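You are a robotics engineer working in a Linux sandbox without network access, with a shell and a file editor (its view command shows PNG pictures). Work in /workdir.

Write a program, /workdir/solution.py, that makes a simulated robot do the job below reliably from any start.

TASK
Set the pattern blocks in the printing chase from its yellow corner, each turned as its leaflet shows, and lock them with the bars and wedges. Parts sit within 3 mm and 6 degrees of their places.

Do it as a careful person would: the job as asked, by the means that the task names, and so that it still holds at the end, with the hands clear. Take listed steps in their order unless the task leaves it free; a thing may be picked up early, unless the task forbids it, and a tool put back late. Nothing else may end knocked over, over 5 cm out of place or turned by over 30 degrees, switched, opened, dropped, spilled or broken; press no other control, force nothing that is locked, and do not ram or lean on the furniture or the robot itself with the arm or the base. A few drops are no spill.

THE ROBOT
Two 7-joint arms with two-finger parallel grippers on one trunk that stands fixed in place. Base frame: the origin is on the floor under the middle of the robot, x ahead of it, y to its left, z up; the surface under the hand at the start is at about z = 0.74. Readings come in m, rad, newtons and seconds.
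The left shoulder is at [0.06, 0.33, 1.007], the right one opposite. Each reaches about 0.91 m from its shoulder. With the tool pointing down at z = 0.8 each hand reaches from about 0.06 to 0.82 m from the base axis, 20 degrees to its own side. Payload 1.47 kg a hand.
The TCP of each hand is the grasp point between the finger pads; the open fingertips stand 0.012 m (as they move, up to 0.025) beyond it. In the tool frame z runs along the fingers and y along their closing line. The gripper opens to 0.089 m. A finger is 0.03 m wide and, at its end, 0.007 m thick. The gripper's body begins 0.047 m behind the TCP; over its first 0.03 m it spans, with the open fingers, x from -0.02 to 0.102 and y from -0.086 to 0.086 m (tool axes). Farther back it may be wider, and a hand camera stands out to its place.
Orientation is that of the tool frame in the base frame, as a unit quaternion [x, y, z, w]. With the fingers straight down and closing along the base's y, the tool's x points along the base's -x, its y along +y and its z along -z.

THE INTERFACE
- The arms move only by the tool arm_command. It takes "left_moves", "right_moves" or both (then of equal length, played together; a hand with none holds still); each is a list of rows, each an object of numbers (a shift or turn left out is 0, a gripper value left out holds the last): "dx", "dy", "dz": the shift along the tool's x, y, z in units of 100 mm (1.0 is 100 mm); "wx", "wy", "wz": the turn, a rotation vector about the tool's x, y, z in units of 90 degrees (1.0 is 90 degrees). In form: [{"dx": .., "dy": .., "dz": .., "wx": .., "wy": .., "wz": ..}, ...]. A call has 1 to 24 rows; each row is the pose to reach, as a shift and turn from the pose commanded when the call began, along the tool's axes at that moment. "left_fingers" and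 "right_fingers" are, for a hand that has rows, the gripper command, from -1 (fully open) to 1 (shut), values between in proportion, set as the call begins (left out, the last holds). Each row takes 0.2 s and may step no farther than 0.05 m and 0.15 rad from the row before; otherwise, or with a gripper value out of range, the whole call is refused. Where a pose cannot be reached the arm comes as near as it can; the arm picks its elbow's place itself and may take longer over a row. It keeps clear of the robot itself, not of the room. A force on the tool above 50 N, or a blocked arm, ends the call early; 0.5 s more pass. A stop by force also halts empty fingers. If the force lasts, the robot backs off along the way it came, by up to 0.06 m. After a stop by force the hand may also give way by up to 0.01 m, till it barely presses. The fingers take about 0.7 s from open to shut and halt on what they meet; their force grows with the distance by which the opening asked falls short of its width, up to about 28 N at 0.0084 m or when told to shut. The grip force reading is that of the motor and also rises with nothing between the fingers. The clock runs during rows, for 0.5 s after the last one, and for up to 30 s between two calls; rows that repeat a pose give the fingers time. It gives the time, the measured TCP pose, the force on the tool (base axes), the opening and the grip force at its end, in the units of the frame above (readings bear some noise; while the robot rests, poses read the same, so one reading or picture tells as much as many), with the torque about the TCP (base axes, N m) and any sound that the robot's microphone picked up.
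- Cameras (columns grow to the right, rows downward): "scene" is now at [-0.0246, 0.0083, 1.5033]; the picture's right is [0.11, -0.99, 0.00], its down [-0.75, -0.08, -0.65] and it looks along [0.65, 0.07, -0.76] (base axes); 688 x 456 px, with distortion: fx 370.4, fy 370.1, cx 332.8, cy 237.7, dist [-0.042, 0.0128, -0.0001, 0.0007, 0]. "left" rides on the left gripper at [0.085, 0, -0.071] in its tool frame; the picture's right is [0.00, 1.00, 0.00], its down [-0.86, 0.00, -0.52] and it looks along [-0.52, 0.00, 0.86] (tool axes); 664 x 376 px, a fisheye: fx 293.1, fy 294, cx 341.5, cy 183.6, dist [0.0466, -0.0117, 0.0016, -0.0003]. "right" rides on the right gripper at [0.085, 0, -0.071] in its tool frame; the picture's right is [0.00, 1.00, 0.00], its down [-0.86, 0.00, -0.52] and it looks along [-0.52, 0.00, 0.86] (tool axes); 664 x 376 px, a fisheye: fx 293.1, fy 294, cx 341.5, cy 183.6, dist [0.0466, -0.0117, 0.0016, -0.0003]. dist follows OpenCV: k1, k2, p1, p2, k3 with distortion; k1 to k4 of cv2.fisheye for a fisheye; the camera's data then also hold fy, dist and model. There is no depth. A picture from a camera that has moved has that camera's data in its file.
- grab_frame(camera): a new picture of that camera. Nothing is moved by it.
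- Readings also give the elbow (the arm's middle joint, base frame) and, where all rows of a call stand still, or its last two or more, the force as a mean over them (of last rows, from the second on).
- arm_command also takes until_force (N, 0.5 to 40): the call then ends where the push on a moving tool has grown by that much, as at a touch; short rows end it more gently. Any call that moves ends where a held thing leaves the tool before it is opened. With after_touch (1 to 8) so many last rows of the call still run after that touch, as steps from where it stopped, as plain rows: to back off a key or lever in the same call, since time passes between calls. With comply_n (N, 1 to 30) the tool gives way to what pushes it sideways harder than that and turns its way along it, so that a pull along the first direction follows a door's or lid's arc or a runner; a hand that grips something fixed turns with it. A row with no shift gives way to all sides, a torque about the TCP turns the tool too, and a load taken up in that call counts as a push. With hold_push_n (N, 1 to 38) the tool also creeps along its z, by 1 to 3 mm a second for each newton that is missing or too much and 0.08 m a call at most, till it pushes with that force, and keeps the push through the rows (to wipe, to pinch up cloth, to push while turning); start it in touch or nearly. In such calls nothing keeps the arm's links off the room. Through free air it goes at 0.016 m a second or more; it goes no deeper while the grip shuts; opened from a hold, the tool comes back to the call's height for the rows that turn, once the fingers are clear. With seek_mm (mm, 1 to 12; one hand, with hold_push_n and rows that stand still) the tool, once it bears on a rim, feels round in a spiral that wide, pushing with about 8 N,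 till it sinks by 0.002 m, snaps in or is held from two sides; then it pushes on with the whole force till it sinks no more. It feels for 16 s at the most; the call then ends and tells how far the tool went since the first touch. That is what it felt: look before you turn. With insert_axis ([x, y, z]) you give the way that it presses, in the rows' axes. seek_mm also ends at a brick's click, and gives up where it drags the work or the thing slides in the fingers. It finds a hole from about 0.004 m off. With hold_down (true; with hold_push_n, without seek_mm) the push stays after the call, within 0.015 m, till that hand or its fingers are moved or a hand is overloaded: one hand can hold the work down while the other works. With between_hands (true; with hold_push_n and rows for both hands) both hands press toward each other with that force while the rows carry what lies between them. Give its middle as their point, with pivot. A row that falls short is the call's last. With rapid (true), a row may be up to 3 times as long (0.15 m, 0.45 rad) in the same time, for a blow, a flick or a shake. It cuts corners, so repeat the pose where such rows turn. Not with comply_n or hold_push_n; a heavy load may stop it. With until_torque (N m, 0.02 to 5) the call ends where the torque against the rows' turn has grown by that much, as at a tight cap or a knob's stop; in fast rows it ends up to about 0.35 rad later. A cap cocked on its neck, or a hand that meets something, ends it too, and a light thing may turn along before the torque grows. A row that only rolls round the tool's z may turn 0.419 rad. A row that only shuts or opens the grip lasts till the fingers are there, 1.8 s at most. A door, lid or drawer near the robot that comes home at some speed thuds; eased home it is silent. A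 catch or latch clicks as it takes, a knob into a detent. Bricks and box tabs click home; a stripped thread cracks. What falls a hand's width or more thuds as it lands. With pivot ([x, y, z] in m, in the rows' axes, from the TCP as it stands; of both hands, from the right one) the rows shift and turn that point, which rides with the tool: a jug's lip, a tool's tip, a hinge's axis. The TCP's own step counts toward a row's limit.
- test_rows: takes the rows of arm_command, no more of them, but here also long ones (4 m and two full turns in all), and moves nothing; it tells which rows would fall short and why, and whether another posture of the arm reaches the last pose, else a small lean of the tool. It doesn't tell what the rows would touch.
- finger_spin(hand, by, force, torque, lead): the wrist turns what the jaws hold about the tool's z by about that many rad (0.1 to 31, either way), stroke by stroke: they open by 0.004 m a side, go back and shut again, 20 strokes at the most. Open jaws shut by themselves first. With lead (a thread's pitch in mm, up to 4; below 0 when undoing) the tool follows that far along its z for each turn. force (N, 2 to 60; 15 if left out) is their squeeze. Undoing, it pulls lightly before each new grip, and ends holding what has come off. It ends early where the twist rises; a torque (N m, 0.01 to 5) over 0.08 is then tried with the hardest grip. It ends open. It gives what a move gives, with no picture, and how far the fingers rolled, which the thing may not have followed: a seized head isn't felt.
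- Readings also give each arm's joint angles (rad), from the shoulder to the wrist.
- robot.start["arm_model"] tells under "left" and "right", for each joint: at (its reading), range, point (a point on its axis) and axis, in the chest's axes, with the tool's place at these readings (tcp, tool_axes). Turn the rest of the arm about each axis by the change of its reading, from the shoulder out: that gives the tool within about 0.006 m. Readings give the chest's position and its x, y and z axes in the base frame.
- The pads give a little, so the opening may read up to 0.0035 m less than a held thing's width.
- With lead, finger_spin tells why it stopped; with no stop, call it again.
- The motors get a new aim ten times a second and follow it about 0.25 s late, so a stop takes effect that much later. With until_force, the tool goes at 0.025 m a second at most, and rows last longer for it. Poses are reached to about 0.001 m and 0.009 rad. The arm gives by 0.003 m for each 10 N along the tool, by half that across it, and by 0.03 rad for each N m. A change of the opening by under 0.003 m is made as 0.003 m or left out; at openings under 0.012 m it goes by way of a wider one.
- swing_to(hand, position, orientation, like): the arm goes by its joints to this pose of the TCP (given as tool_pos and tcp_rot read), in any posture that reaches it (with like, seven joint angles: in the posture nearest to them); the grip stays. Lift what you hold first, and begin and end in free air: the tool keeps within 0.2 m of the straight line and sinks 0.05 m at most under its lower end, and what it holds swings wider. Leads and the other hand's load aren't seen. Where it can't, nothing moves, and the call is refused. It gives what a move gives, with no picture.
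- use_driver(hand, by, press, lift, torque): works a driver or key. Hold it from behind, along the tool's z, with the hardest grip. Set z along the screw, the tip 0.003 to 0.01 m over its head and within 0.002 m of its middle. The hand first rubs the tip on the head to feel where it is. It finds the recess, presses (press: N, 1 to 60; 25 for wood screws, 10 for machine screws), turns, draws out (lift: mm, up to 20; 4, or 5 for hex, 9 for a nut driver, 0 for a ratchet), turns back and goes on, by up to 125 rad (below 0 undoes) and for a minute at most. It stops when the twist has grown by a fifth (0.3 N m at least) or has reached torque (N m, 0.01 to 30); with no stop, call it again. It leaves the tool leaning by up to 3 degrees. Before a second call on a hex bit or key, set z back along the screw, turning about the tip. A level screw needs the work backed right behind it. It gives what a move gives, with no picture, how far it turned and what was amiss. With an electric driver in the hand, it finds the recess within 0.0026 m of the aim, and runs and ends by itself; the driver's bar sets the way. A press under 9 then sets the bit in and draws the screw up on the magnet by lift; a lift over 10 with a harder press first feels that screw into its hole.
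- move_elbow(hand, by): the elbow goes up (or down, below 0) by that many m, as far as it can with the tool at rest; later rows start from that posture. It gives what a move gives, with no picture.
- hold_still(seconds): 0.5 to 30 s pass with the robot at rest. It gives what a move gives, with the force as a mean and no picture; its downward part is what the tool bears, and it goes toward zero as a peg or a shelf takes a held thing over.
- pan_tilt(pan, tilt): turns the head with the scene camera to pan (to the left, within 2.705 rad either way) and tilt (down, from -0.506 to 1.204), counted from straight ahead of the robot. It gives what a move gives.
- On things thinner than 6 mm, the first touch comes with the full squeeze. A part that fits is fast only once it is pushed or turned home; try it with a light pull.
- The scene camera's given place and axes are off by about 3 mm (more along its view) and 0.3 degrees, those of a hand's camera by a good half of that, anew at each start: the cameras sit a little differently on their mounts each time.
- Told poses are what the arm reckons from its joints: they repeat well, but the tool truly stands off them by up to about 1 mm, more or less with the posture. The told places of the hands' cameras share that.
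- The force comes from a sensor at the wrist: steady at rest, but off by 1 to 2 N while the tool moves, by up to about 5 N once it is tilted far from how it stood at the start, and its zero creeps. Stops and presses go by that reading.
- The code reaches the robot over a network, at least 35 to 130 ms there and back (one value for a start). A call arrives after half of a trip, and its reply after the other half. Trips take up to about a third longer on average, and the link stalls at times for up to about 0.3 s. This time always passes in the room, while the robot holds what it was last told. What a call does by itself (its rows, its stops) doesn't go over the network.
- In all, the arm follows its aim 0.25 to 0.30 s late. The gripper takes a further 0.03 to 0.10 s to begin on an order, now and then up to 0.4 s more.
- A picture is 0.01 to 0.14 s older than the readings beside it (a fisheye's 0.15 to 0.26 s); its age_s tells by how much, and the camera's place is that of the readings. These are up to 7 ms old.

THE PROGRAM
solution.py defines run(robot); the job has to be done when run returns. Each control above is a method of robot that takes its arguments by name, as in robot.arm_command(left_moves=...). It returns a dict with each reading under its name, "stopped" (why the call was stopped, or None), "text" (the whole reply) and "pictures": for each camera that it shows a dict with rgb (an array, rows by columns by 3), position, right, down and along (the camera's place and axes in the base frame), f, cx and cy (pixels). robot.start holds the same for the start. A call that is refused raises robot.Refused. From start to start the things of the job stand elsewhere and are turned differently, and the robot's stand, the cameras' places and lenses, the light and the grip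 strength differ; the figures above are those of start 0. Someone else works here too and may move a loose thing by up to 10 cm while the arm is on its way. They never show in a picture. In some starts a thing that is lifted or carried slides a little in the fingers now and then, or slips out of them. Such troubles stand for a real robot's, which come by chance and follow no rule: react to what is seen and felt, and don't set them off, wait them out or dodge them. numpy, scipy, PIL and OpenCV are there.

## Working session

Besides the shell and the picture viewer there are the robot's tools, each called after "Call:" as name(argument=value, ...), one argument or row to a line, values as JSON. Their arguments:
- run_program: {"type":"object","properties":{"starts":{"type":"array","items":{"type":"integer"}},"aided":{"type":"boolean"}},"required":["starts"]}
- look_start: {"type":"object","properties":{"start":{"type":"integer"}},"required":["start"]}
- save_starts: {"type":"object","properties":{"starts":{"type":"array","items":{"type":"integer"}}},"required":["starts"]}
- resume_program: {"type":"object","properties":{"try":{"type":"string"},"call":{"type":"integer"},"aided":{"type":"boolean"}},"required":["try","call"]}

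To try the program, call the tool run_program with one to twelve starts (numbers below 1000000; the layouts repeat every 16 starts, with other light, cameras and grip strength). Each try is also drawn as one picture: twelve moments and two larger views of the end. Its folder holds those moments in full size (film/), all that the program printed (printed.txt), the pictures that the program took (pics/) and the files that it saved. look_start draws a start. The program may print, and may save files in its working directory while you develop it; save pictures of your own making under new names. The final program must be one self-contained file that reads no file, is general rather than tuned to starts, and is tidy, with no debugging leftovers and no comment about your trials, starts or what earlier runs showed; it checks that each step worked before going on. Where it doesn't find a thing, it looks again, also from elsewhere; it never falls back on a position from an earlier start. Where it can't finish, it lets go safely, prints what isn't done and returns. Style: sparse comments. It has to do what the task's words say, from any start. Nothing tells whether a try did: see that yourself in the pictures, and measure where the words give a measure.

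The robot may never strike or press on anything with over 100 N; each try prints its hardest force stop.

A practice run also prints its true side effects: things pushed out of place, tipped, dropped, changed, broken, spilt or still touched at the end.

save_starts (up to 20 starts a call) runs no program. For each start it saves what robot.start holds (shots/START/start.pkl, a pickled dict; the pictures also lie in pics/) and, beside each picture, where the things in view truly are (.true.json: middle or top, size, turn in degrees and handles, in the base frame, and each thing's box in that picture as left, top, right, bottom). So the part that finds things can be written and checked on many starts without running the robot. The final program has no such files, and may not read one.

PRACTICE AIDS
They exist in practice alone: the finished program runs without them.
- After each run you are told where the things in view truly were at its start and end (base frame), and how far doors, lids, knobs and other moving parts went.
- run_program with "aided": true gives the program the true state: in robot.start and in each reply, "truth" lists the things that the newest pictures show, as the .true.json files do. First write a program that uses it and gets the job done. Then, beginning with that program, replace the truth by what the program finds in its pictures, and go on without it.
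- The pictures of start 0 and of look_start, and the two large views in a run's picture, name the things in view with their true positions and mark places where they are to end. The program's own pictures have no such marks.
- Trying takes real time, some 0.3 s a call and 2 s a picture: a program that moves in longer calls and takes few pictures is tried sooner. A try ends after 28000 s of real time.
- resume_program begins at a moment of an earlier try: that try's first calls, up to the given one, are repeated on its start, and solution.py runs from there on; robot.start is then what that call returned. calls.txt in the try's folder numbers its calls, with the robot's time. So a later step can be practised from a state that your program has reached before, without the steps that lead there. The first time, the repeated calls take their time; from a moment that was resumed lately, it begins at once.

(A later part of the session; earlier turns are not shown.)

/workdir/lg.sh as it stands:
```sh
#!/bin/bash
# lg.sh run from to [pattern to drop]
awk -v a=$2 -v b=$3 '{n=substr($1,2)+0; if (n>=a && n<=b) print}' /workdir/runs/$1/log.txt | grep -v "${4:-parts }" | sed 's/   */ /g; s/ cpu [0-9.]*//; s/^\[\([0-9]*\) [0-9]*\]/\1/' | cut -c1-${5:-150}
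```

Call:
run_program(
  starts=[3,10,12,13],
  aided=true,
)

```text
start 3: the program ran to its end; ended at 1327 s after 734 calls; force stops 0; side effects: none; picture: runs/011_start3/film.png
truly, at the start (base frame, m): printing chase middle [0.705, 0.021, 0.75], turned -92.0 degrees; leaf block middle [0.702, 0.2, 0.76], turned -176.0 degrees; point block middle [0.702, -0.246, 0.76], turned -89.0 degrees; point block middle [0.629, -0.246, 0.76], turned 3.0 degrees; leaf block middle [0.656, 0.436, 0.754], turned -174.0 degrees; point block middle [0.702, -0.18, 0.76], turned 176.0 degrees; ring block middle [0.754, 0.332, 0.76], turned -169.0 degrees; ring block middle [0.629, 0.266, 0.76], turned 95.0 degrees; point block middle [0.629, -0.312, 0.76], turned -176.0 degrees; point block middle [0.775, 0.2, 0.76], turned -92.0 degrees; ring block middle [0.775, -0.18, 0.76], turned -90.0 degrees; ring block middle [0.702, -0.312, 0.76], turned 178.0 degrees; point block middle [0.775, 0.266, 0.76], turned 91.0 degrees; leaf block middle [0.629, 0.332, 0.76], turned -2.0 degrees; point block middle [0.629, 0.2, 0.76], turned 86.0 degrees; point block middle [0.775, -0.246, 0.76], turned 87.0 degrees
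truly, at the end (base frame, m): printing chase middle [0.705, 0.021, 0.75], turned -92.0 degrees; leaf block middle [0.673, 0.096, 0.762], turned 88.0 degrees; point block middle [0.709, 0.095, 0.762], turned -2.0 degrees; point block middle [0.779, 0.02, 0.762], turned -2.0 degrees; leaf block middle [0.67, -0.012, 0.762], turned 178.0 degrees; point block middle [0.742, -0.015, 0.762], turned 178.0 degrees; ring block middle [0.707, 0.023, 0.762], turned 178.0 degrees; ring block middle [0.744, 0.057, 0.762], turned -2.0 degrees; point block middle [0.706, -0.013, 0.762], turned -92.0 degrees; point block middle [0.78, 0.056, 0.762], turned -92.0 degrees; ring block middle [0.743, 0.021, 0.762], turned -92.0 degrees; ring block middle [0.708, 0.059, 0.762], turned 88.0 degrees; point block middle [0.671, 0.024, 0.762], turned 88.0 degrees; leaf block middle [0.781, 0.092, 0.762], turned -2.0 degrees; point block middle [0.745, 0.093, 0.762], turned 88.0 degrees; point block middle [0.672, 0.06, 0.762], turned 178.0 degrees
[95 172] !! Trouble in put a leaf slipped out of the fingers
[262 467] !! Trouble in put a ring slipped out of the fingers
[390 713] !! Trouble in put a leaf slipped out of the fingers
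[497 911] !! Trouble in put a leaf slipped out of the fingers
[573 1037] !! Trouble in put a bar slipped out of the fingers
[652 1171] !! Trouble in put a wedge slipped out of the fingers
[669 1208] !! Trouble in grasp the fingers missed a wedge
[731 1320] FAULTS []
[733 1327] END real 2074

start 10: the program ran to its end; ended at 131 s after 61 calls; force stops 0; side effects: none; picture: runs/011_start10/film.png
truly, at the start (base frame, m): printing chase middle [0.639, 0.06, 0.75], turned -97.0 degrees; leaf block middle [0.582, 0.487, 0.754], turned -89.0 degrees; point block middle [0.646, -0.19, 0.76], turned -88.0 degrees; point block middle [0.574, -0.192, 0.76], turned 5.0 degrees; leaf block middle [0.652, 0.316, 0.76], turned -175.0 degrees; point block middle [0.644, -0.124, 0.76], turned 177.0 degrees; ring block middle [0.652, 0.382, 0.76], turned 176.0 degrees; ring block middle [0.579, 0.316, 0.76], turned 95.0 degrees; point block middle [0.575, -0.258, 0.76], turned -174.0 degrees; point block middle [0.725, 0.25, 0.76], turned -92.0 degrees; ring block middle [0.714, -0.151, 0.76], turned 97.0 degrees; ring block middle [0.648, -0.256, 0.76], turned 179.0 degrees; point block middle [0.725, 0.316, 0.76], turned 91.0 degrees; leaf block middle [0.567, 0.377, 0.76], turned -137.0 degrees; point block middle [0.579, 0.25, 0.76], turned 86.0 degrees; point block middle [0.709, -0.243, 0.76], turned -3.0 degrees
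truly, at the end (base frame, m): printing chase middle [0.639, 0.06, 0.75], turned -97.0 degrees; leaf block middle [0.45, 0.0, 0.758], turned -134.0 degrees; point block middle [0.646, -0.19, 0.76], turned -88.0 degrees; point block middle [0.574, -0.192, 0.76], turned 5.0 degrees; leaf block middle [0.652, 0.316, 0.76], turned -175.0 degrees; point block middle [0.644, -0.124, 0.76], turned 177.0 degrees; ring block middle [0.655, 0.382, 0.76], turned 175.0 degrees; ring block middle [0.579, 0.316, 0.76], turned 95.0 degrees; point block middle [0.575, -0.258, 0.76], turned -174.0 degrees; point block middle [0.725, 0.25, 0.76], turned -92.0 degrees; ring block middle [0.714, -0.151, 0.76], turned 97.0 degrees; ring block middle [0.648, -0.256, 0.76], turned 179.0 degrees; point block middle [0.725, 0.316, 0.76], turned 91.0 degrees; leaf block middle [0.561, 0.376, 0.76], turned -140.0 degrees; point block middle [0.579, 0.25, 0.76], turned 86.0 degrees; point block middle [0.709, -0.243, 0.76], turned -3.0 degrees
Not done: the left arm refused: it found no way there; nothing moved
[33 70] !! Trouble in put a leaf slipped out of the fingers
[51 108] !! Trouble in move the left hand could not reach
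[52 112] !! Trouble in unfold the left arm refused: it found no way there; nothing moved
[60 130] END real 269

start 12: the program ran to its end; ended at 1512 s after 809 calls; force stops 0; side effects: none; picture: runs/011_start12/film.png
truly, at the start (base frame, m): printing chase middle [0.645, 0.125, 0.75], turned 3.0 degrees; leaf block middle [0.696, 0.314, 0.76], turned -172.0 degrees; point block middle [0.694, -0.153, 0.76], turned -92.0 degrees; point block middle [0.622, -0.15, 0.76], turned 1.0 degrees; leaf block middle [0.691, 0.379, 0.76], turned -171.0 degrees; point block middle [0.697, -0.087, 0.76], turned 173.0 degrees; ring block middle [0.687, 0.445, 0.76], turned 180.0 degrees; ring block middle [0.607, 0.368, 0.76], turned 156.0 degrees; point block middle [0.619, -0.216, 0.76], turned -178.0 degrees; point block middle [0.768, 0.319, 0.76], turned -88.0 degrees; ring block middle [0.77, -0.09, 0.76], turned -92.0 degrees; ring block middle [0.715, -0.219, 0.76], turned -13.0 degrees; point block middle [0.764, 0.384, 0.76], turned 95.0 degrees; leaf block middle [0.614, 0.44, 0.76], turned 2.0 degrees; point block middle [0.624, 0.309, 0.76], turned 90.0 degrees; point block middle [0.767, -0.156, 0.76], turned 84.0 degrees
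truly, at the end (base frame, m): printing chase middle [0.645, 0.125, 0.75], turned 3.0 degrees; leaf block middle [0.674, 0.201, 0.762], turned 3.0 degrees; point block middle [0.608, 0.09, 0.762], turned -87.0 degrees; point block middle [0.678, 0.129, 0.762], turned 3.0 degrees; leaf block middle [0.68, 0.093, 0.762], turned -87.0 degrees; point block middle [0.644, 0.091, 0.762], turned -177.0 degrees; ring block middle [0.606, 0.125, 0.762], turned -177.0 degrees; ring block middle [0.604, 0.161, 0.762], turned 93.0 degrees; point block middle [0.568, 0.16, 0.762], turned -177.0 degrees; point block middle [0.676, 0.165, 0.762], turned -87.0 degrees; ring block middle [0.642, 0.127, 0.762], turned -87.0 degrees; ring block middle [0.64, 0.163, 0.762], turned 3.0 degrees; point block middle [0.638, 0.199, 0.762], turned 93.0 degrees; leaf block middle [0.567, 0.195, 0.762], turned 93.0 degrees; point block middle [0.603, 0.197, 0.762], turned 3.0 degrees; point block middle [0.57, 0.124, 0.762], turned 93.0 degrees
fingers
[184 348] !! Trouble in put a ring slipped out of the fingers
[228 426] !! Trouble in put a ring slipped out of the fingers
[337 652] !! Trouble in put a point slipped out of the fingers
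[568 1053] !! Trouble in put a bar slipped out of the fingers
[662 1233] !! Trouble in push the fingers met something behind a wedge
[695 1301] !! Trouble in fill the first wedge does not go down
[765 1433] !! Trouble in put a wedge slipped out of the fingers
[805 1503] FAULTS []
[808 1512] END real 2342

start 13: the program ran to its end; ended at 1798 s after 1011 calls; force stops 0; side effects: none; picture: runs/011_start13/film.png
truly, at the start (base frame, m): printing chase middle [0.593, 0.053, 0.75], turned 87.0 degrees; leaf block middle [0.652, 0.25, 0.76], turned -176.0 degrees; point block middle [0.65, -0.205, 0.76], turned -92.0 degrees; point block middle [0.577, -0.202, 0.76], turned 1.0 degrees; leaf block middle [0.652, 0.316, 0.76], turned -175.0 degrees; point block middle [0.653, -0.139, 0.76], turned 173.0 degrees; ring block middle [0.652, 0.382, 0.76], turned 176.0 degrees; ring block middle [0.579, 0.316, 0.76], turned 95.0 degrees; point block middle [0.575, -0.268, 0.76], turned -178.0 degrees; point block middle [0.725, 0.25, 0.76], turned -92.0 degrees; ring block middle [0.725, -0.142, 0.76], turned -92.0 degrees; ring block middle [0.647, -0.271, 0.76], turned 175.0 degrees; point block middle [0.729, 0.329, 0.76], turned 26.0 degrees; leaf block middle [0.579, 0.382, 0.76], turned -2.0 degrees; point block middle [0.579, 0.25, 0.76], turned 86.0 degrees; point block middle [0.725, -0.218, 0.76], turned 95.0 degrees
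truly, at the end (base frame, m): printing chase middle [0.593, 0.053, 0.75], turned 87.0 degrees; leaf block middle [0.628, 0.085, 0.762], turned -3.0 degrees; point block middle [0.587, -0.021, 0.762], turned 177.0 degrees; point block middle [0.625, 0.013, 0.762], turned -3.0 degrees; leaf block middle [0.623, -0.023, 0.762], turned -93.0 degrees; point block middle [0.517, 0.018, 0.762], turned 87.0 degrees; ring block middle [0.589, 0.015, 0.762], turned -93.0 degrees; ring block middle [0.554, 0.053, 0.762], turned 87.0 degrees; point block middle [0.518, 0.054, 0.762], turned 177.0 degrees; point block middle [0.551, -0.019, 0.762], turned -93.0 degrees; ring block middle [0.59, 0.051, 0.762], turned -3.0 degrees; ring block middle [0.553, 0.017, 0.762], turned 177.0 degrees; point block middle [0.626, 0.049, 0.762], turned -93.0 degrees; leaf block middle [0.52, 0.09, 0.762], turned 87.0 degrees; point block middle [0.556, 0.089, 0.762], turned -3.0 degrees; point block middle [0.592, 0.087, 0.762], turned 87.0 degrees
Not done: the second bar is not set
Not done: the first wedge is not set
Not done: the second wedge is not set
Not done: a bar does not lie as it did
 Trouble in take a leaf does not lie as it did
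[86 161] !! Trouble in put a point slipped out of the fingers
[149 281] !! Trouble in put a point slipped out of the fingers
[229 426] !! Trouble in put a point slipped out of the fingers
[335 624] !! Trouble in grasp the fingers missed a point
[470 861] !! Trouble in put a leaf slipped out of the fingers
[635 1147] !! Trouble in put a bar slipped out of the fingers
[699 1254] !! Trouble in take a bar does not lie as it did
[1010 1798] END real 2671
```

```bash
cd /workdir; cat > ev.sh <<'E'
#!/bin/bash
# ev.sh run [from] [to] [width]: events
awk -v a=${2:-0} -v b=${3:-99999} '{n=substr($1,2)+0; if (n>=a && n<=b) print}' /workdir/runs/$1/log.txt | grep -E "!!|DROP|RIGHT|EXAMINE|search|CLEAR|SHORT|DETOUR|GLANCE|not borne|STOPPED|out of reach|FAULTS|missing \['" | sed 's/   */ /g; s/ cpu [0-9.]*//; s/^\[\([0-9]*\) [0-9]*\]/\1/; s/Trouble in //; s/; the commanded.*//; s/ fallen \[.*//' | cut -c1-${4:-140}
E
chmod +x ev.sh; ./lg.sh 011_start10 33 61 "parts " 260; echo; ./ev.sh 011_start13 600 790
```

```text
33 fingers 0 -> 0.0 F (0.1,0.0,-0.5)
33 !! Trouble in put a leaf slipped out of the fingers
33 RECOVER at (620.6,381.6,840.1) None
34 EXAMINE (623.6,375.4,821.3)
43 search 1.25 leaf (560.9,376.6,760.0) up (0.00,0.00,1.00) true-est (0.1,-0.6,0.0)
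43 search 1.43 leaf (603.8,383.2,764.0) up (-1.00,-0.05,0.00) true-est (-0.8,-0.2,0.0)
43 examined: missing [] fallen ['leaf (603.8,383.2,764.0) up (-1.00,-0.05,0.00) true-est (-0.8,-0.2,0.0)']
43 RIGHT leaf left 10.1 w36 m1.5 up 0.00->1.00 h3 t60 r0 -> h-90 t-30 r0 (450.0,0.0,740.0)
47 feel l g4 short 0.0 err (-0.2,0.4,-0.1) F (-0.5,0.1,-0.2) op 49.9 
48 fingers 0 -> 36.1 F (-0.4,0.1,-0.3)
51 . arm_command ['left hand out of reach, approached as far as the arm can: row 2 (row 2: joint 5, 6 at its end (1 is at the shoulder); short by 0.0']
51 !! Trouble in move the left hand could not reach
52 posture left (0.81,-0.06,-1.07,2.01,-3.08,-0.82,2.84)
52 !! Trouble in unfold the left arm refused: it found no way there; nothing moved
56 feel l g3 short 5.5 err (0.3,-0.3,5.5) F (0.2,0.0,0.1) op 36.1 STOP
57 fingers 44 -> 43.9 F (0.3,0.1,-0.3)
59 posture left (0.75,-0.81,-0.90,2.53,-0.75,0.92,0.32)
60 unfold left (-0.71,-0.52,0.41,2.56,0.44,0.77,-0.58)
60 END real 269

600 SHORT left (655.0,235.0,840.2) head 106 lean 20 t: row 4, 5, 6, 7 (row 4: joint 7 at its end (1 is at the shoulder); short by 0.006 m an
633 DROP bar (596.5,-62.3,801.0)
635 !! put a bar slipped out of the fingers
636 EXAMINE (597.4,-62.4,824.7)
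645 search 1.91 bar (596.5,-75.2,752.5) up (-0.17,-0.98,0.02)
645 RIGHT bar right 2.8 w22 m1.2 up 0.02->0.00 h-10 t0 r1 -> h-45 t-1 r0 (417.8,-112.2,752.0)
659 EXAMINE (410.0,-120.0,752.0)
667 search 1.87 bar (409.7,-120.0,751.0) up (0.00,0.00,1.00)
699 !! take a bar does not lie as it did
700 EXAMINE (410.1,-119.5,821.4)
709 search 1.90 bar (409.8,-119.7,752.0) up (0.71,0.70,0.00)
709 RIGHT bar left 4.5 w22 m2.0 up 0.00->0.00 h-45 t15 r-0 -> h-0 t15 r-0 (370.0,-11.0,752.0)
725 EXAMINE (370.0,0.0,752.0)
734 search 2.13 bar (370.7,0.3,752.0) up (-0.00,-1.00,0.00)
734 RIGHT bar left 4.9 w22 m2.0 up 0.00->0.00 h-0 t15 r0 -> h-0 t15 r0 (370.0,11.0,752.0)
747 EXAMINE (370.0,0.0,752.0)
756 search 2.11 bar (370.5,0.3,752.0) up (0.01,1.00,0.00)
756 RIGHT bar left 4.9 w22 m2.0 up 0.00->0.00 h-0 t15 r-0 -> h0 t15 r-0 (370.0,-11.0,752.0)
769 EXAMINE (370.0,0.0,752.0)
778 search 2.12 bar (370.3,-0.1,752.0) up (0.00,1.00,0.00)
778 RIGHT bar left 4.9 w22 m2.0 up 0.00->0.00 h-0 t15 r-0 -> h0 t15 r-0 (370.0,-11.0,752.0)
```

```bash
cd /workdir && wc -l src/* && cat mk.sh && cat src/a_model.py src/f_hand.py
```

```text
  268 src/a_model.py
   84 src/b_view.py
  159 src/c_fit.py
  105 src/d_find.py
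  166 src/e_bench.py
  150 src/e_fallen.py
  156 src/f_hand.py
  354 src/g_plan.py
  449 src/h_job.py
 1891 total
#!/bin/bash
cd /workdir
cat src/[a-z]_*.py > solution.py
[ "$1" = final ] || cat devlog.py >> solution.py
python3 -c "import solution" && wc -l solution.py
"""Set the star forme: 16 pattern blocks, two bars and two wedges in the printing chase."""
import contextlib
import functools
import itertools
import re
from collections import namedtuple

import cv2
import numpy as np
from scipy.spatial.transform import Rotation

MM = 0.001
DEG = np.pi / 180
UP = np.array([0.0, 0.0, 1.0])

TABLE, TRAY_FLOOR, TRAY_RIM, CHASE_FLOOR, CHASE_TOP = 0.740, 0.746, 0.756, 0.748, 0.760
CARRY, SKIM = 0.798, 0.784
TRAY_HALF, RIM_WIDTH = np.array([0.130, 0.125]), 0.005
LEAFLET_WIDTH, LEAFLET_HEIGHT, LEAFLET_LEAN = 0.43, 0.31, 0.58

# The chase's frame is that of the leaflet's view from above: yellow corner at -x, +y.
OUTER, INNER, SLOT, POCKET, STEP = 104 * MM, 92 * MM, 80 * MM, 94.5 * MM, 53 * MM
POCKET_MID, POCKET_HALF = 19.6 * MM, 20.35 * MM
PITCH = 36.1 * MM

BLOCKS = ("leaf", "point", "ring")
RELIEF, WEDGE_TAPER, WEDGE_FOOT, BEVEL = 2 * MM, 8.5 * MM, 11 * MM, 0.3 * MM
SIZE = {"bar": np.array([143.2, 24, 22]) * MM, "wedge": np.array([40, 17, 24]) * MM,
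        **{kind: np.array([36, 36, 28]) * MM for kind in BLOCKS}}
COUNT = {"leaf": 4, "point": 8, "ring": 4, "bar": 2, "wedge": 2}

# The leaflet's pattern, with the corner that holds the stem, the red right angle or the ring's centre.
PATTERN = [
    ["leaf SE", "point SW", "point SE", "leaf SW"],
    ["point NE", "ring SE", "ring SW", "point NW"],
    ["point SE", "ring NE", "ring NW", "point SW"],
    ["leaf NE", "point NW", "point NE", "leaf NW"],
]
CORNER_TURN = {"SW": 0.0, "SE": 90 * DEG, "NE": 180 * DEG, "NW": -90 * DEG}


def wrap(angle, period=2 * np.pi):
    return (angle + period / 2) % period - period / 2


def unit(v):
    return v / np.linalg.norm(v, axis=-1, keepdims=True)


def ramp(x, zero, one):
    return np.clip((x - zero) / (one - zero), 0, 1)


def level_distance(a, b):
    return np.linalg.norm((a - b)[:2])


def spin(vector):
    return Rotation.from_rotvec(vector).as_matrix()


def tool_turn(yaw, tilt):
    """Fingers down, with the camera toward `yaw` and the fingertips leaning that way by `tilt`."""
    return spin(yaw * UP) @ spin([0, -tilt, 0]) @ np.diag([1.0, -1, -1])


class Trouble(Exception):
    """A step did not go as planned."""


class OutOfReach(Trouble):
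    """An arm fell short of a pose."""


class Pose:
    def __init__(self, p=(0, 0, 0), R=None):
        self.p = np.array(p, float)
        self.R = np.eye(3) if R is None else R

    @staticmethod
    def flat(x, y, z, yaw=0.0):
        return Pose((x, y, z), spin(yaw * UP))

    @property
    def yaw(self):
        return np.arctan2(self.R[1, 0], self.R[0, 0])

    @property
    def lean(self):
        return np.arccos(np.clip(self.R[2, 2], -1, 1))

    def __call__(self, points):
        return np.asarray(points) @ self.R.T + self.p

    def __mul__(self, other):
        return Pose(self(other.p), self.R @ other.R)

    def inverse(self):
        return Pose(-self.R.T @ self.p, self.R.T)

    def shifted(self, shift):
        return Pose(self.p + shift, self.R)

    def turned(self, vector, about=None):
        about, R = self.p if about is None else about, spin(vector)
        return Pose(about + R @ (self.p - about), R @ self.R)


class Box:
    """A part or an obstacle; its pose is that of the middle of its underside."""

    def __init__(self, kind, pose, size=None):
        self.kind, self.pose = kind, pose
        self.size = SIZE[kind] if size is None else np.array(size)

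    @property
    def centre(self):
        return self.pose([0, 0, self.size[2] / 2])

    @property
    def top(self):
        return self.pose([0, 0, self.size[2]])

    @property
    def bottom(self):
        return self.points(2)[:, 2].min()

    def points(self, n=5):
        t = np.linspace(-0.5, 0.5, n)
        grid = np.stack(np.meshgrid(t, [-0.5, 0.5], [0, 1]), -1).reshape(-1, 3)
        return self.pose(grid * self.size)

    def distance(self, points):
        """Distance of points from the box, negative inside."""
        q = np.abs(self.pose.inverse()(points) - [0, 0, self.size[2] / 2]) - self.size / 2
        return np.linalg.norm(np.maximum(q, 0), axis=-1) + np.minimum(q.max(-1), 0)


def body_height(kind):
    return SIZE[kind][2] - RELIEF * (kind in BLOCKS)


FACES_UP = [spin(turn) for turn in np.array([(0, 0, 0), (90, 0, 0), (-90, 0, 0), (180, 0, 0), (0, 90, 0), (0, -90, 0)]) * DEG]


def resting(kind, turn):
    """The pose of a turned part that lies on the plane z = 0, over the origin."""
    pose = Pose(-turn @ UP * SIZE[kind][2] / 2, turn)
    return pose.shifted(-UP * Box(kind, pose).bottom)


def nearest_face(pose):
    return max(FACES_UP, key=lambda turn: turn[2] @ pose.R[2])


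def clearance(points, boxes):
    """The least distance of the points from any of the boxes, up to 20 mm."""
    middle = points.mean(0)
    span = np.linalg.norm(points - middle, axis=1).max() + 0.02
    near = [box for box in boxes if np.linalg.norm(box.pose.p - middle) < span + np.linalg.norm(box.size)]
    return min([0.02] + [box.distance(points).min() for box in near])


def patch(x0, x1, y0, y1):
    return np.array([(x0, y0), (x1, y0), (x1, y1), (x0, y1)])


def rectangle(a, b):
    return patch(-a, a, -b, b)


def motif_outlines(kind):
    """Counter-clockwise outlines of a block's relief, with its marked corner at -x, -y."""
    if kind == "point":
        return [np.array([(-16.8, -16.8), (16.8, -16.8), (-16.8, 16.8)]) * MM]
    if kind == "ring":
        t = np.linspace(0, np.pi / 2, 13)
        arc = np.stack([np.cos(t), np.sin(t)], 1)
        return [(np.vstack([[0, 0], 10.8 * arc]) - 16.75) * MM, (np.vstack([31 * arc, 19.7 * arc[::-1]]) - 16.75) * MM]
    along = [-22.3, -12.9, -7.9, -4, 0, 4, 7.9, 12.9, 21.1]
    across = [1.6, 1.6, 6.8, 9.5, 10.5, 10.1, 8.6, 5.75, 0.1]
    half = np.stack([along, across], 1)
    return [np.vstack([half * [1, -1], half[::-1]]) @ spin(45 * DEG * UP)[:2, :2].T * MM]


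def chase_outlines():
    near, far = POCKET_MID + POCKET_HALF, POCKET_MID - POCKET_HALF
    side = [(SLOT, INNER), (SLOT, near), (POCKET, near), (POCKET, far), (SLOT, far), (SLOT, -STEP)]
    inner = [(-INNER, INNER)] + side + [(STEP, -STEP)] + [(-y, -x) for x, y in side[::-1]]
    return [rectangle(OUTER, OUTER), np.array(inner)]


def yellow_mark():
    return [patch(-OUTER, -INNER, OUTER - 0.05, INNER), patch(-OUTER, 0.05 - OUTER, INNER, OUTER)]


def walls(kind, pose):
    """The raised rim of a tray or the chase, as boxes."""
    if kind == "tray":
        (a, b), height = TRAY_HALF, TRAY_RIM - TABLE
        spans = [(-a, a, -b, RIM_WIDTH - b), (-a, a, b - RIM_WIDTH, b),
                 (-a, RIM_WIDTH - a, -b, b), (a - RIM_WIDTH, a, -b, b)]
    else:
        height = CHASE_TOP - TABLE
        spans = [(-OUTER, -INNER, -OUTER, OUTER), (-OUTER, OUTER, INNER, OUTER), (SLOT, OUTER, -OUTER, OUTER),
                 (-OUTER, OUTER, -OUTER, -SLOT), (STEP, OUTER, -OUTER, -STEP)]
    return [Box("wall", pose * Pose(((x0 + x1) / 2, (y0 + y1) / 2, 0)), (x1 - x0, y1 - y0, height))
            for x0, x1, y0, y1 in spans]


def fingertip(opening):
    """How far the fingertips stand beyond the TCP."""
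    return np.interp(opening / MM, [0, 13, 22, 36, 45, 53, 67, 89], [25.1, 25.4, 25.3, 24.6, 23.6, 22.4, 19.4, 12.3]) * MM


def finger_points(opening):
    """Points on the lower ends of both fingers (pad and boss), in the tool frame."""
    pad = [(x, z) for x in (-15, 15) for z in (3, 6, 9, 12, 15, 18, 22)] + [(x, 0) for x in range(-12, 13, 4)]
    pad += [(-14.1, 0.9), (14.1, 0.9)]
    boss = [(8 * np.sin(t), 15.5 - 8 * np.cos(t)) for t in np.linspace(-np.pi / 2, np.pi / 2, 7)] + [(-8, 22), (8, 22)]
    half = [(x, y, -z) for x, z in pad for y in (0, 3.5, 7)] + [(x, 12.5, -z) for x, z in boss]
    half = np.array(half) * MM + [0, opening / 2, fingertip(opening)]
    return np.vstack([half, half * [1, -1, 1]])


def hand_points(opening):
    """Extreme points of the gripper's links, body, camera and wrist, in the tool frame."""
    knuckle = max(0.055, opening / 2 + 0.042)
    half = [(0, knuckle, -0.045), (0, knuckle, -0.075), (0.025, 0.05, -0.047), (-0.025, 0.05, -0.047),
            (0.102, 0.02, -0.055), (0.11, 0.02, -0.085), (-0.06, 0.03, -0.10), (0.05, 0.06, -0.17), (-0.05, 0.06, -0.17)]
    return np.vstack([half, np.array(half) * [1, -1, 1]])


def filled(points):
    """Points that fill the convex body which the given ones span."""
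    a, b = np.triu_indices(len(points), 1)
    t = np.linspace(0, 1, 7)[:, None, None]
    return (points[a] * t + points[b] * (1 - t)).reshape(-1, 3)


def finger_bodies(opening):
    """Corner points of the convex pieces that hide things from a hand's camera, in the tool frame."""
    half, tip = opening / 2 / MM, fingertip(opening) / MM
    pad = [(x, half + y, tip - z) for x in (-15, 15) for y, z in ((0, 0), (7.5, 0), (0, 42), (12, 42))]
    link = [(x, y, z) for x in (-13, 13) for y, z in ((half, tip - 42), (half + 17, tip - 37), (max(half + 40, 58), -50), (half, -50))]
    return [np.array(points) * MM * [1, side, 1] for points in (pad, link) for side in (1, -1)]


class Slot:
    """A place in the chase. `across` and `down` count the blocks between it and the yellow corner."""

    def __init__(self, name, kind, x, y, yaw, across=0, down=0):
        self.name, self.kind, self.across, self.down = name, kind, across, down
        self.pose = Pose.flat(x, y, CHASE_FLOOR - TABLE, yaw)


def forme():
    """All places, in the leaflet's order."""
    slots = []
    for row, line in enumerate(PATTERN):
        for column, entry in enumerate(line):
            kind, corner = entry.split()
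            x, y = (column + 0.5) * PITCH - INNER, INNER - (row + 0.5) * PITCH
            slots.append(Slot(f"{kind} block {row + 1},{column + 1}", kind, x, y, CORNER_TURN[corner], column, row))
    for kind, out in (("bar", 4 * PITCH - INNER + 12 * MM), ("wedge", POCKET - 9 * MM)):
        slots.append(Slot(f"first {kind}", kind, out, POCKET_MID, 90 * DEG))
        slots.append(Slot(f"second {kind}", kind, -POCKET_MID, -out, 180 * DEG))
    return slots


OPEN = 0.0888


def heading(tool):
    return np.arctan2(tool.R[0, 1], -tool.R[1, 1])


def apart(a, b):
    """Distance and angle between two poses."""
    return np.linalg.norm(a.p - b.p), Rotation.from_matrix(a.R.T @ b.R).magnitude()


class Hand:
    """One arm with its gripper and camera. `aim` is the pose last commanded, `pose` the one read."""

    def __init__(self, robot, side):
        self.robot, self.side = robot, side
        self.sign = 1 if side == "left" else -1
        self.shoulder = np.array([0.06, 0.33 * self.sign, 1.007])
        self.home = Pose((0.45, 0.42 * self.sign, 0.98), tool_turn(0, 0.35))
        self.cast, self.mounts, self.camera = None, [], []
        self.held = self.grip = self.width = None
        self.read(robot.start)
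        self.aim, self.posture = self.pose, None

    def call(self, control, **arguments):
        try:
            return getattr(self.robot, control)(**arguments)
        except self.robot.Refused as refusal:
            raise Trouble(f"the {self.side} arm refused: {refusal}")

    def read(self, reply):
        self.pose = Pose(reply[f"{self.side}_tool_pos"], Rotation.from_quat(reply[f"{self.side}_tcp_rot"]).as_matrix())
        self.opening = reply[f"{self.side}_opening"]
        self.force = np.array(reply[f"{self.side}_ft_force"])
        self.joints = np.array(reply[f"{self.side}_joint angles"])

    def holds(self):
        """Whether the part that was picked up is still between the fingers."""
        if self.held and self.opening < self.width - 5 * MM:
            self.held = None
        return self.held is not None

    def extent(self):
        """Points on the fingers and on what they hold, in the tool frame."""
        fingers = np.vstack([finger_points(0), finger_points(self.opening)])
        return Box(self.held, self.grip.inverse()).points(2) if self.held else fingers

    def bearing(self, tool):
        return np.arctan2(*(tool.p - self.shoulder)[1::-1])

    def twist(self, tool):
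        return wrap(heading(tool) - self.bearing(tool))

    def slack(self, tool):
        """How far within the arm's reach a pose lies."""
        if abs(self.twist(tool)) > 2.7 or self.sign * tool.p[1] < -0.27:
            return -1.0
        way = self.shoulder - tool([0, 0, -0.247])
        along = way @ tool.R[:, 2]
        return 0.640 - np.hypot(np.sqrt(way @ way - along ** 2) - 0.076, along)

    def swivel(self, a, b):
        """The turn from one pose to another by the way that the wrist can take."""
        return self.bearing(b) + self.twist(b) - self.bearing(a) - self.twist(a)

    def between(self, a, b, shares):
        first, last = (spin(-heading(tool) * UP) @ tool.R for tool in (a, b))
        lean, turn = Rotation.from_matrix(first.T @ last).as_rotvec(), self.swivel(a, b)
        return [Pose(a.p + t * (b.p - a.p), spin((heading(a) + t * turn) * UP) @ first @ spin(t * lean)) for t in shares]

    def unfold(self):
        """Swing to the waiting place, in the posture that reaches the whole table."""
        self.read(self.call("swing_to", hand=self.side, position=self.home.p.tolist(), like=[0, 0.1, 0, 1.8, 0, 1.0, 0],
                            orientation=Rotation.from_matrix(self.home.R).as_quat().tolist()))
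        self.aim, self.posture = self.home, self.joints

    def rows(self, poses):
        steps = [self.aim.inverse() * pose for pose in poses]
        values = [np.r_[step.p / 0.1, Rotation.from_matrix(step.R).as_rotvec() / (90 * DEG)].tolist() for step in steps]
        return {f"{self.side}_moves": [dict(zip(("dx", "dy", "dz", "wx", "wy", "wz"), row)) for row in values]}

    def falls_short(self, stops):
        """The first of a series of poses that the arm would not get to, or None."""
        legs = [(pose, b) for a, b in zip([self.aim] + stops, stops)
                for pose in self.between(a, b, np.linspace(0, 1, int(abs(self.swivel(a, b))) + 2)[1:])][:24]
        row = re.search(r"fall short: rows? (\d+)", self.call("test_rows", **self.rows([pose for pose, _ in legs]))["text"])
        return legs[int(row[1]) - 1][1] if row else None

    def play(self, poses, opening=None, **options):
        """Go through poses, one each row; False where the arm was stopped."""
        for first in range(0, len(poses), 20):
            call, goal = self.rows(poses[first:first + 20]), poses[:first + 20][-1]
            if opening is not None and first == 0:
                call[f"{self.side}_fingers"] = float(np.clip(1 - 2 * opening / OPEN, -1, 1))
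            reply = self.call("arm_command", **call, **options)
            self.read(reply)
            self.aim = goal
            if reply["stopped"] or "out of reach" in reply["text"]:
                self.aim = self.pose
                if reply["stopped"]:
                    return False
                distance, angle = apart(self.pose, goal)
                if distance > 4 * MM or angle > 3 * DEG:
                    raise OutOfReach(f"the {self.side} hand could not reach")
        return True

    def move(self, *goals, opening=None, rest=0):
        """Move briskly through free air."""
        poses, last = [], self.aim
        for goal in goals:
            distance, angle = apart(last, goal)
            turn = abs(self.swivel(last, goal))
            size = max(distance / 0.04, np.hypot(turn, apart(last.turned(self.swivel(last, goal) * UP), goal)[1]) / 0.135)
            t = np.linspace(0, 1, int(1.25 * size + np.sqrt(distance / 0.03)) + 2)[1:]
            poses += self.between(last, goal, t * (0.5 + 1.5 * t - t * t))
            last = goal
        if not self.play(poses + [last] * rest, opening):
            raise Trouble(f"the {self.side} hand was stopped on its way")
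        self.aim = self.pose

    def feel(self, goal, guard, fine=4 * MM):
        """Move gently, the last stretch slowest, till the goal or a touch. Gives the distance left."""
        distance, angle = apart(self.aim, goal)
        marks = np.r_[np.arange(0, min(fine, distance), 1.3 * MM), np.arange(fine, distance, 4.5 * MM)]
        shares = np.union1d(1 - marks / max(distance, 1e-9), np.linspace(1, 0, int(angle / (2 * DEG)) + 1, endpoint=False))
        if self.play(self.between(self.aim, goal, shares), until_force=guard):
            return 0.0
        return np.linalg.norm(goal.p - self.pose.p)

    def bear_down(self, force):
        """Press straight down with a force, then ease off till the fingers barely touch."""
        self.feel(self.aim.shifted(-0.025 * UP), force, fine=0.025)
        self.play([self.aim] * 2)

    def set_fingers(self, opening):
        self.play([self.aim] * 2, opening)

    def look(self):
        """A picture with the fingers masked; `view.tool` is the tool's pose in it."""
        picture = self.call("grab_frame", camera=self.side)["pictures"][self.side]
        if self.cast is None:
            self.cast = colour_cast(picture)
        view = View(picture, self.cast)
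        self.camera.append(self.pose.inverse() * view.pose)
        camera = Pose(np.median([c.p for c in self.camera], 0), Rotation.from_matrix([c.R for c in self.camera]).mean().as_matrix())
        view.tool = view.pose * camera.inverse()
        if self.opening > OPEN - MM and len(self.mounts) < 7:
            mount = mounting(view, view.tool, OPEN)
            self.mounts += [mount.p] if mount else []
        view.pose = view.pose * Pose(np.median(self.mounts, 0) if self.mounts else (0, 0, 0))
        for body in finger_bodies(self.opening):
            view.seen[view.outline(view.tool(body), 1)] = 0
        return view
```

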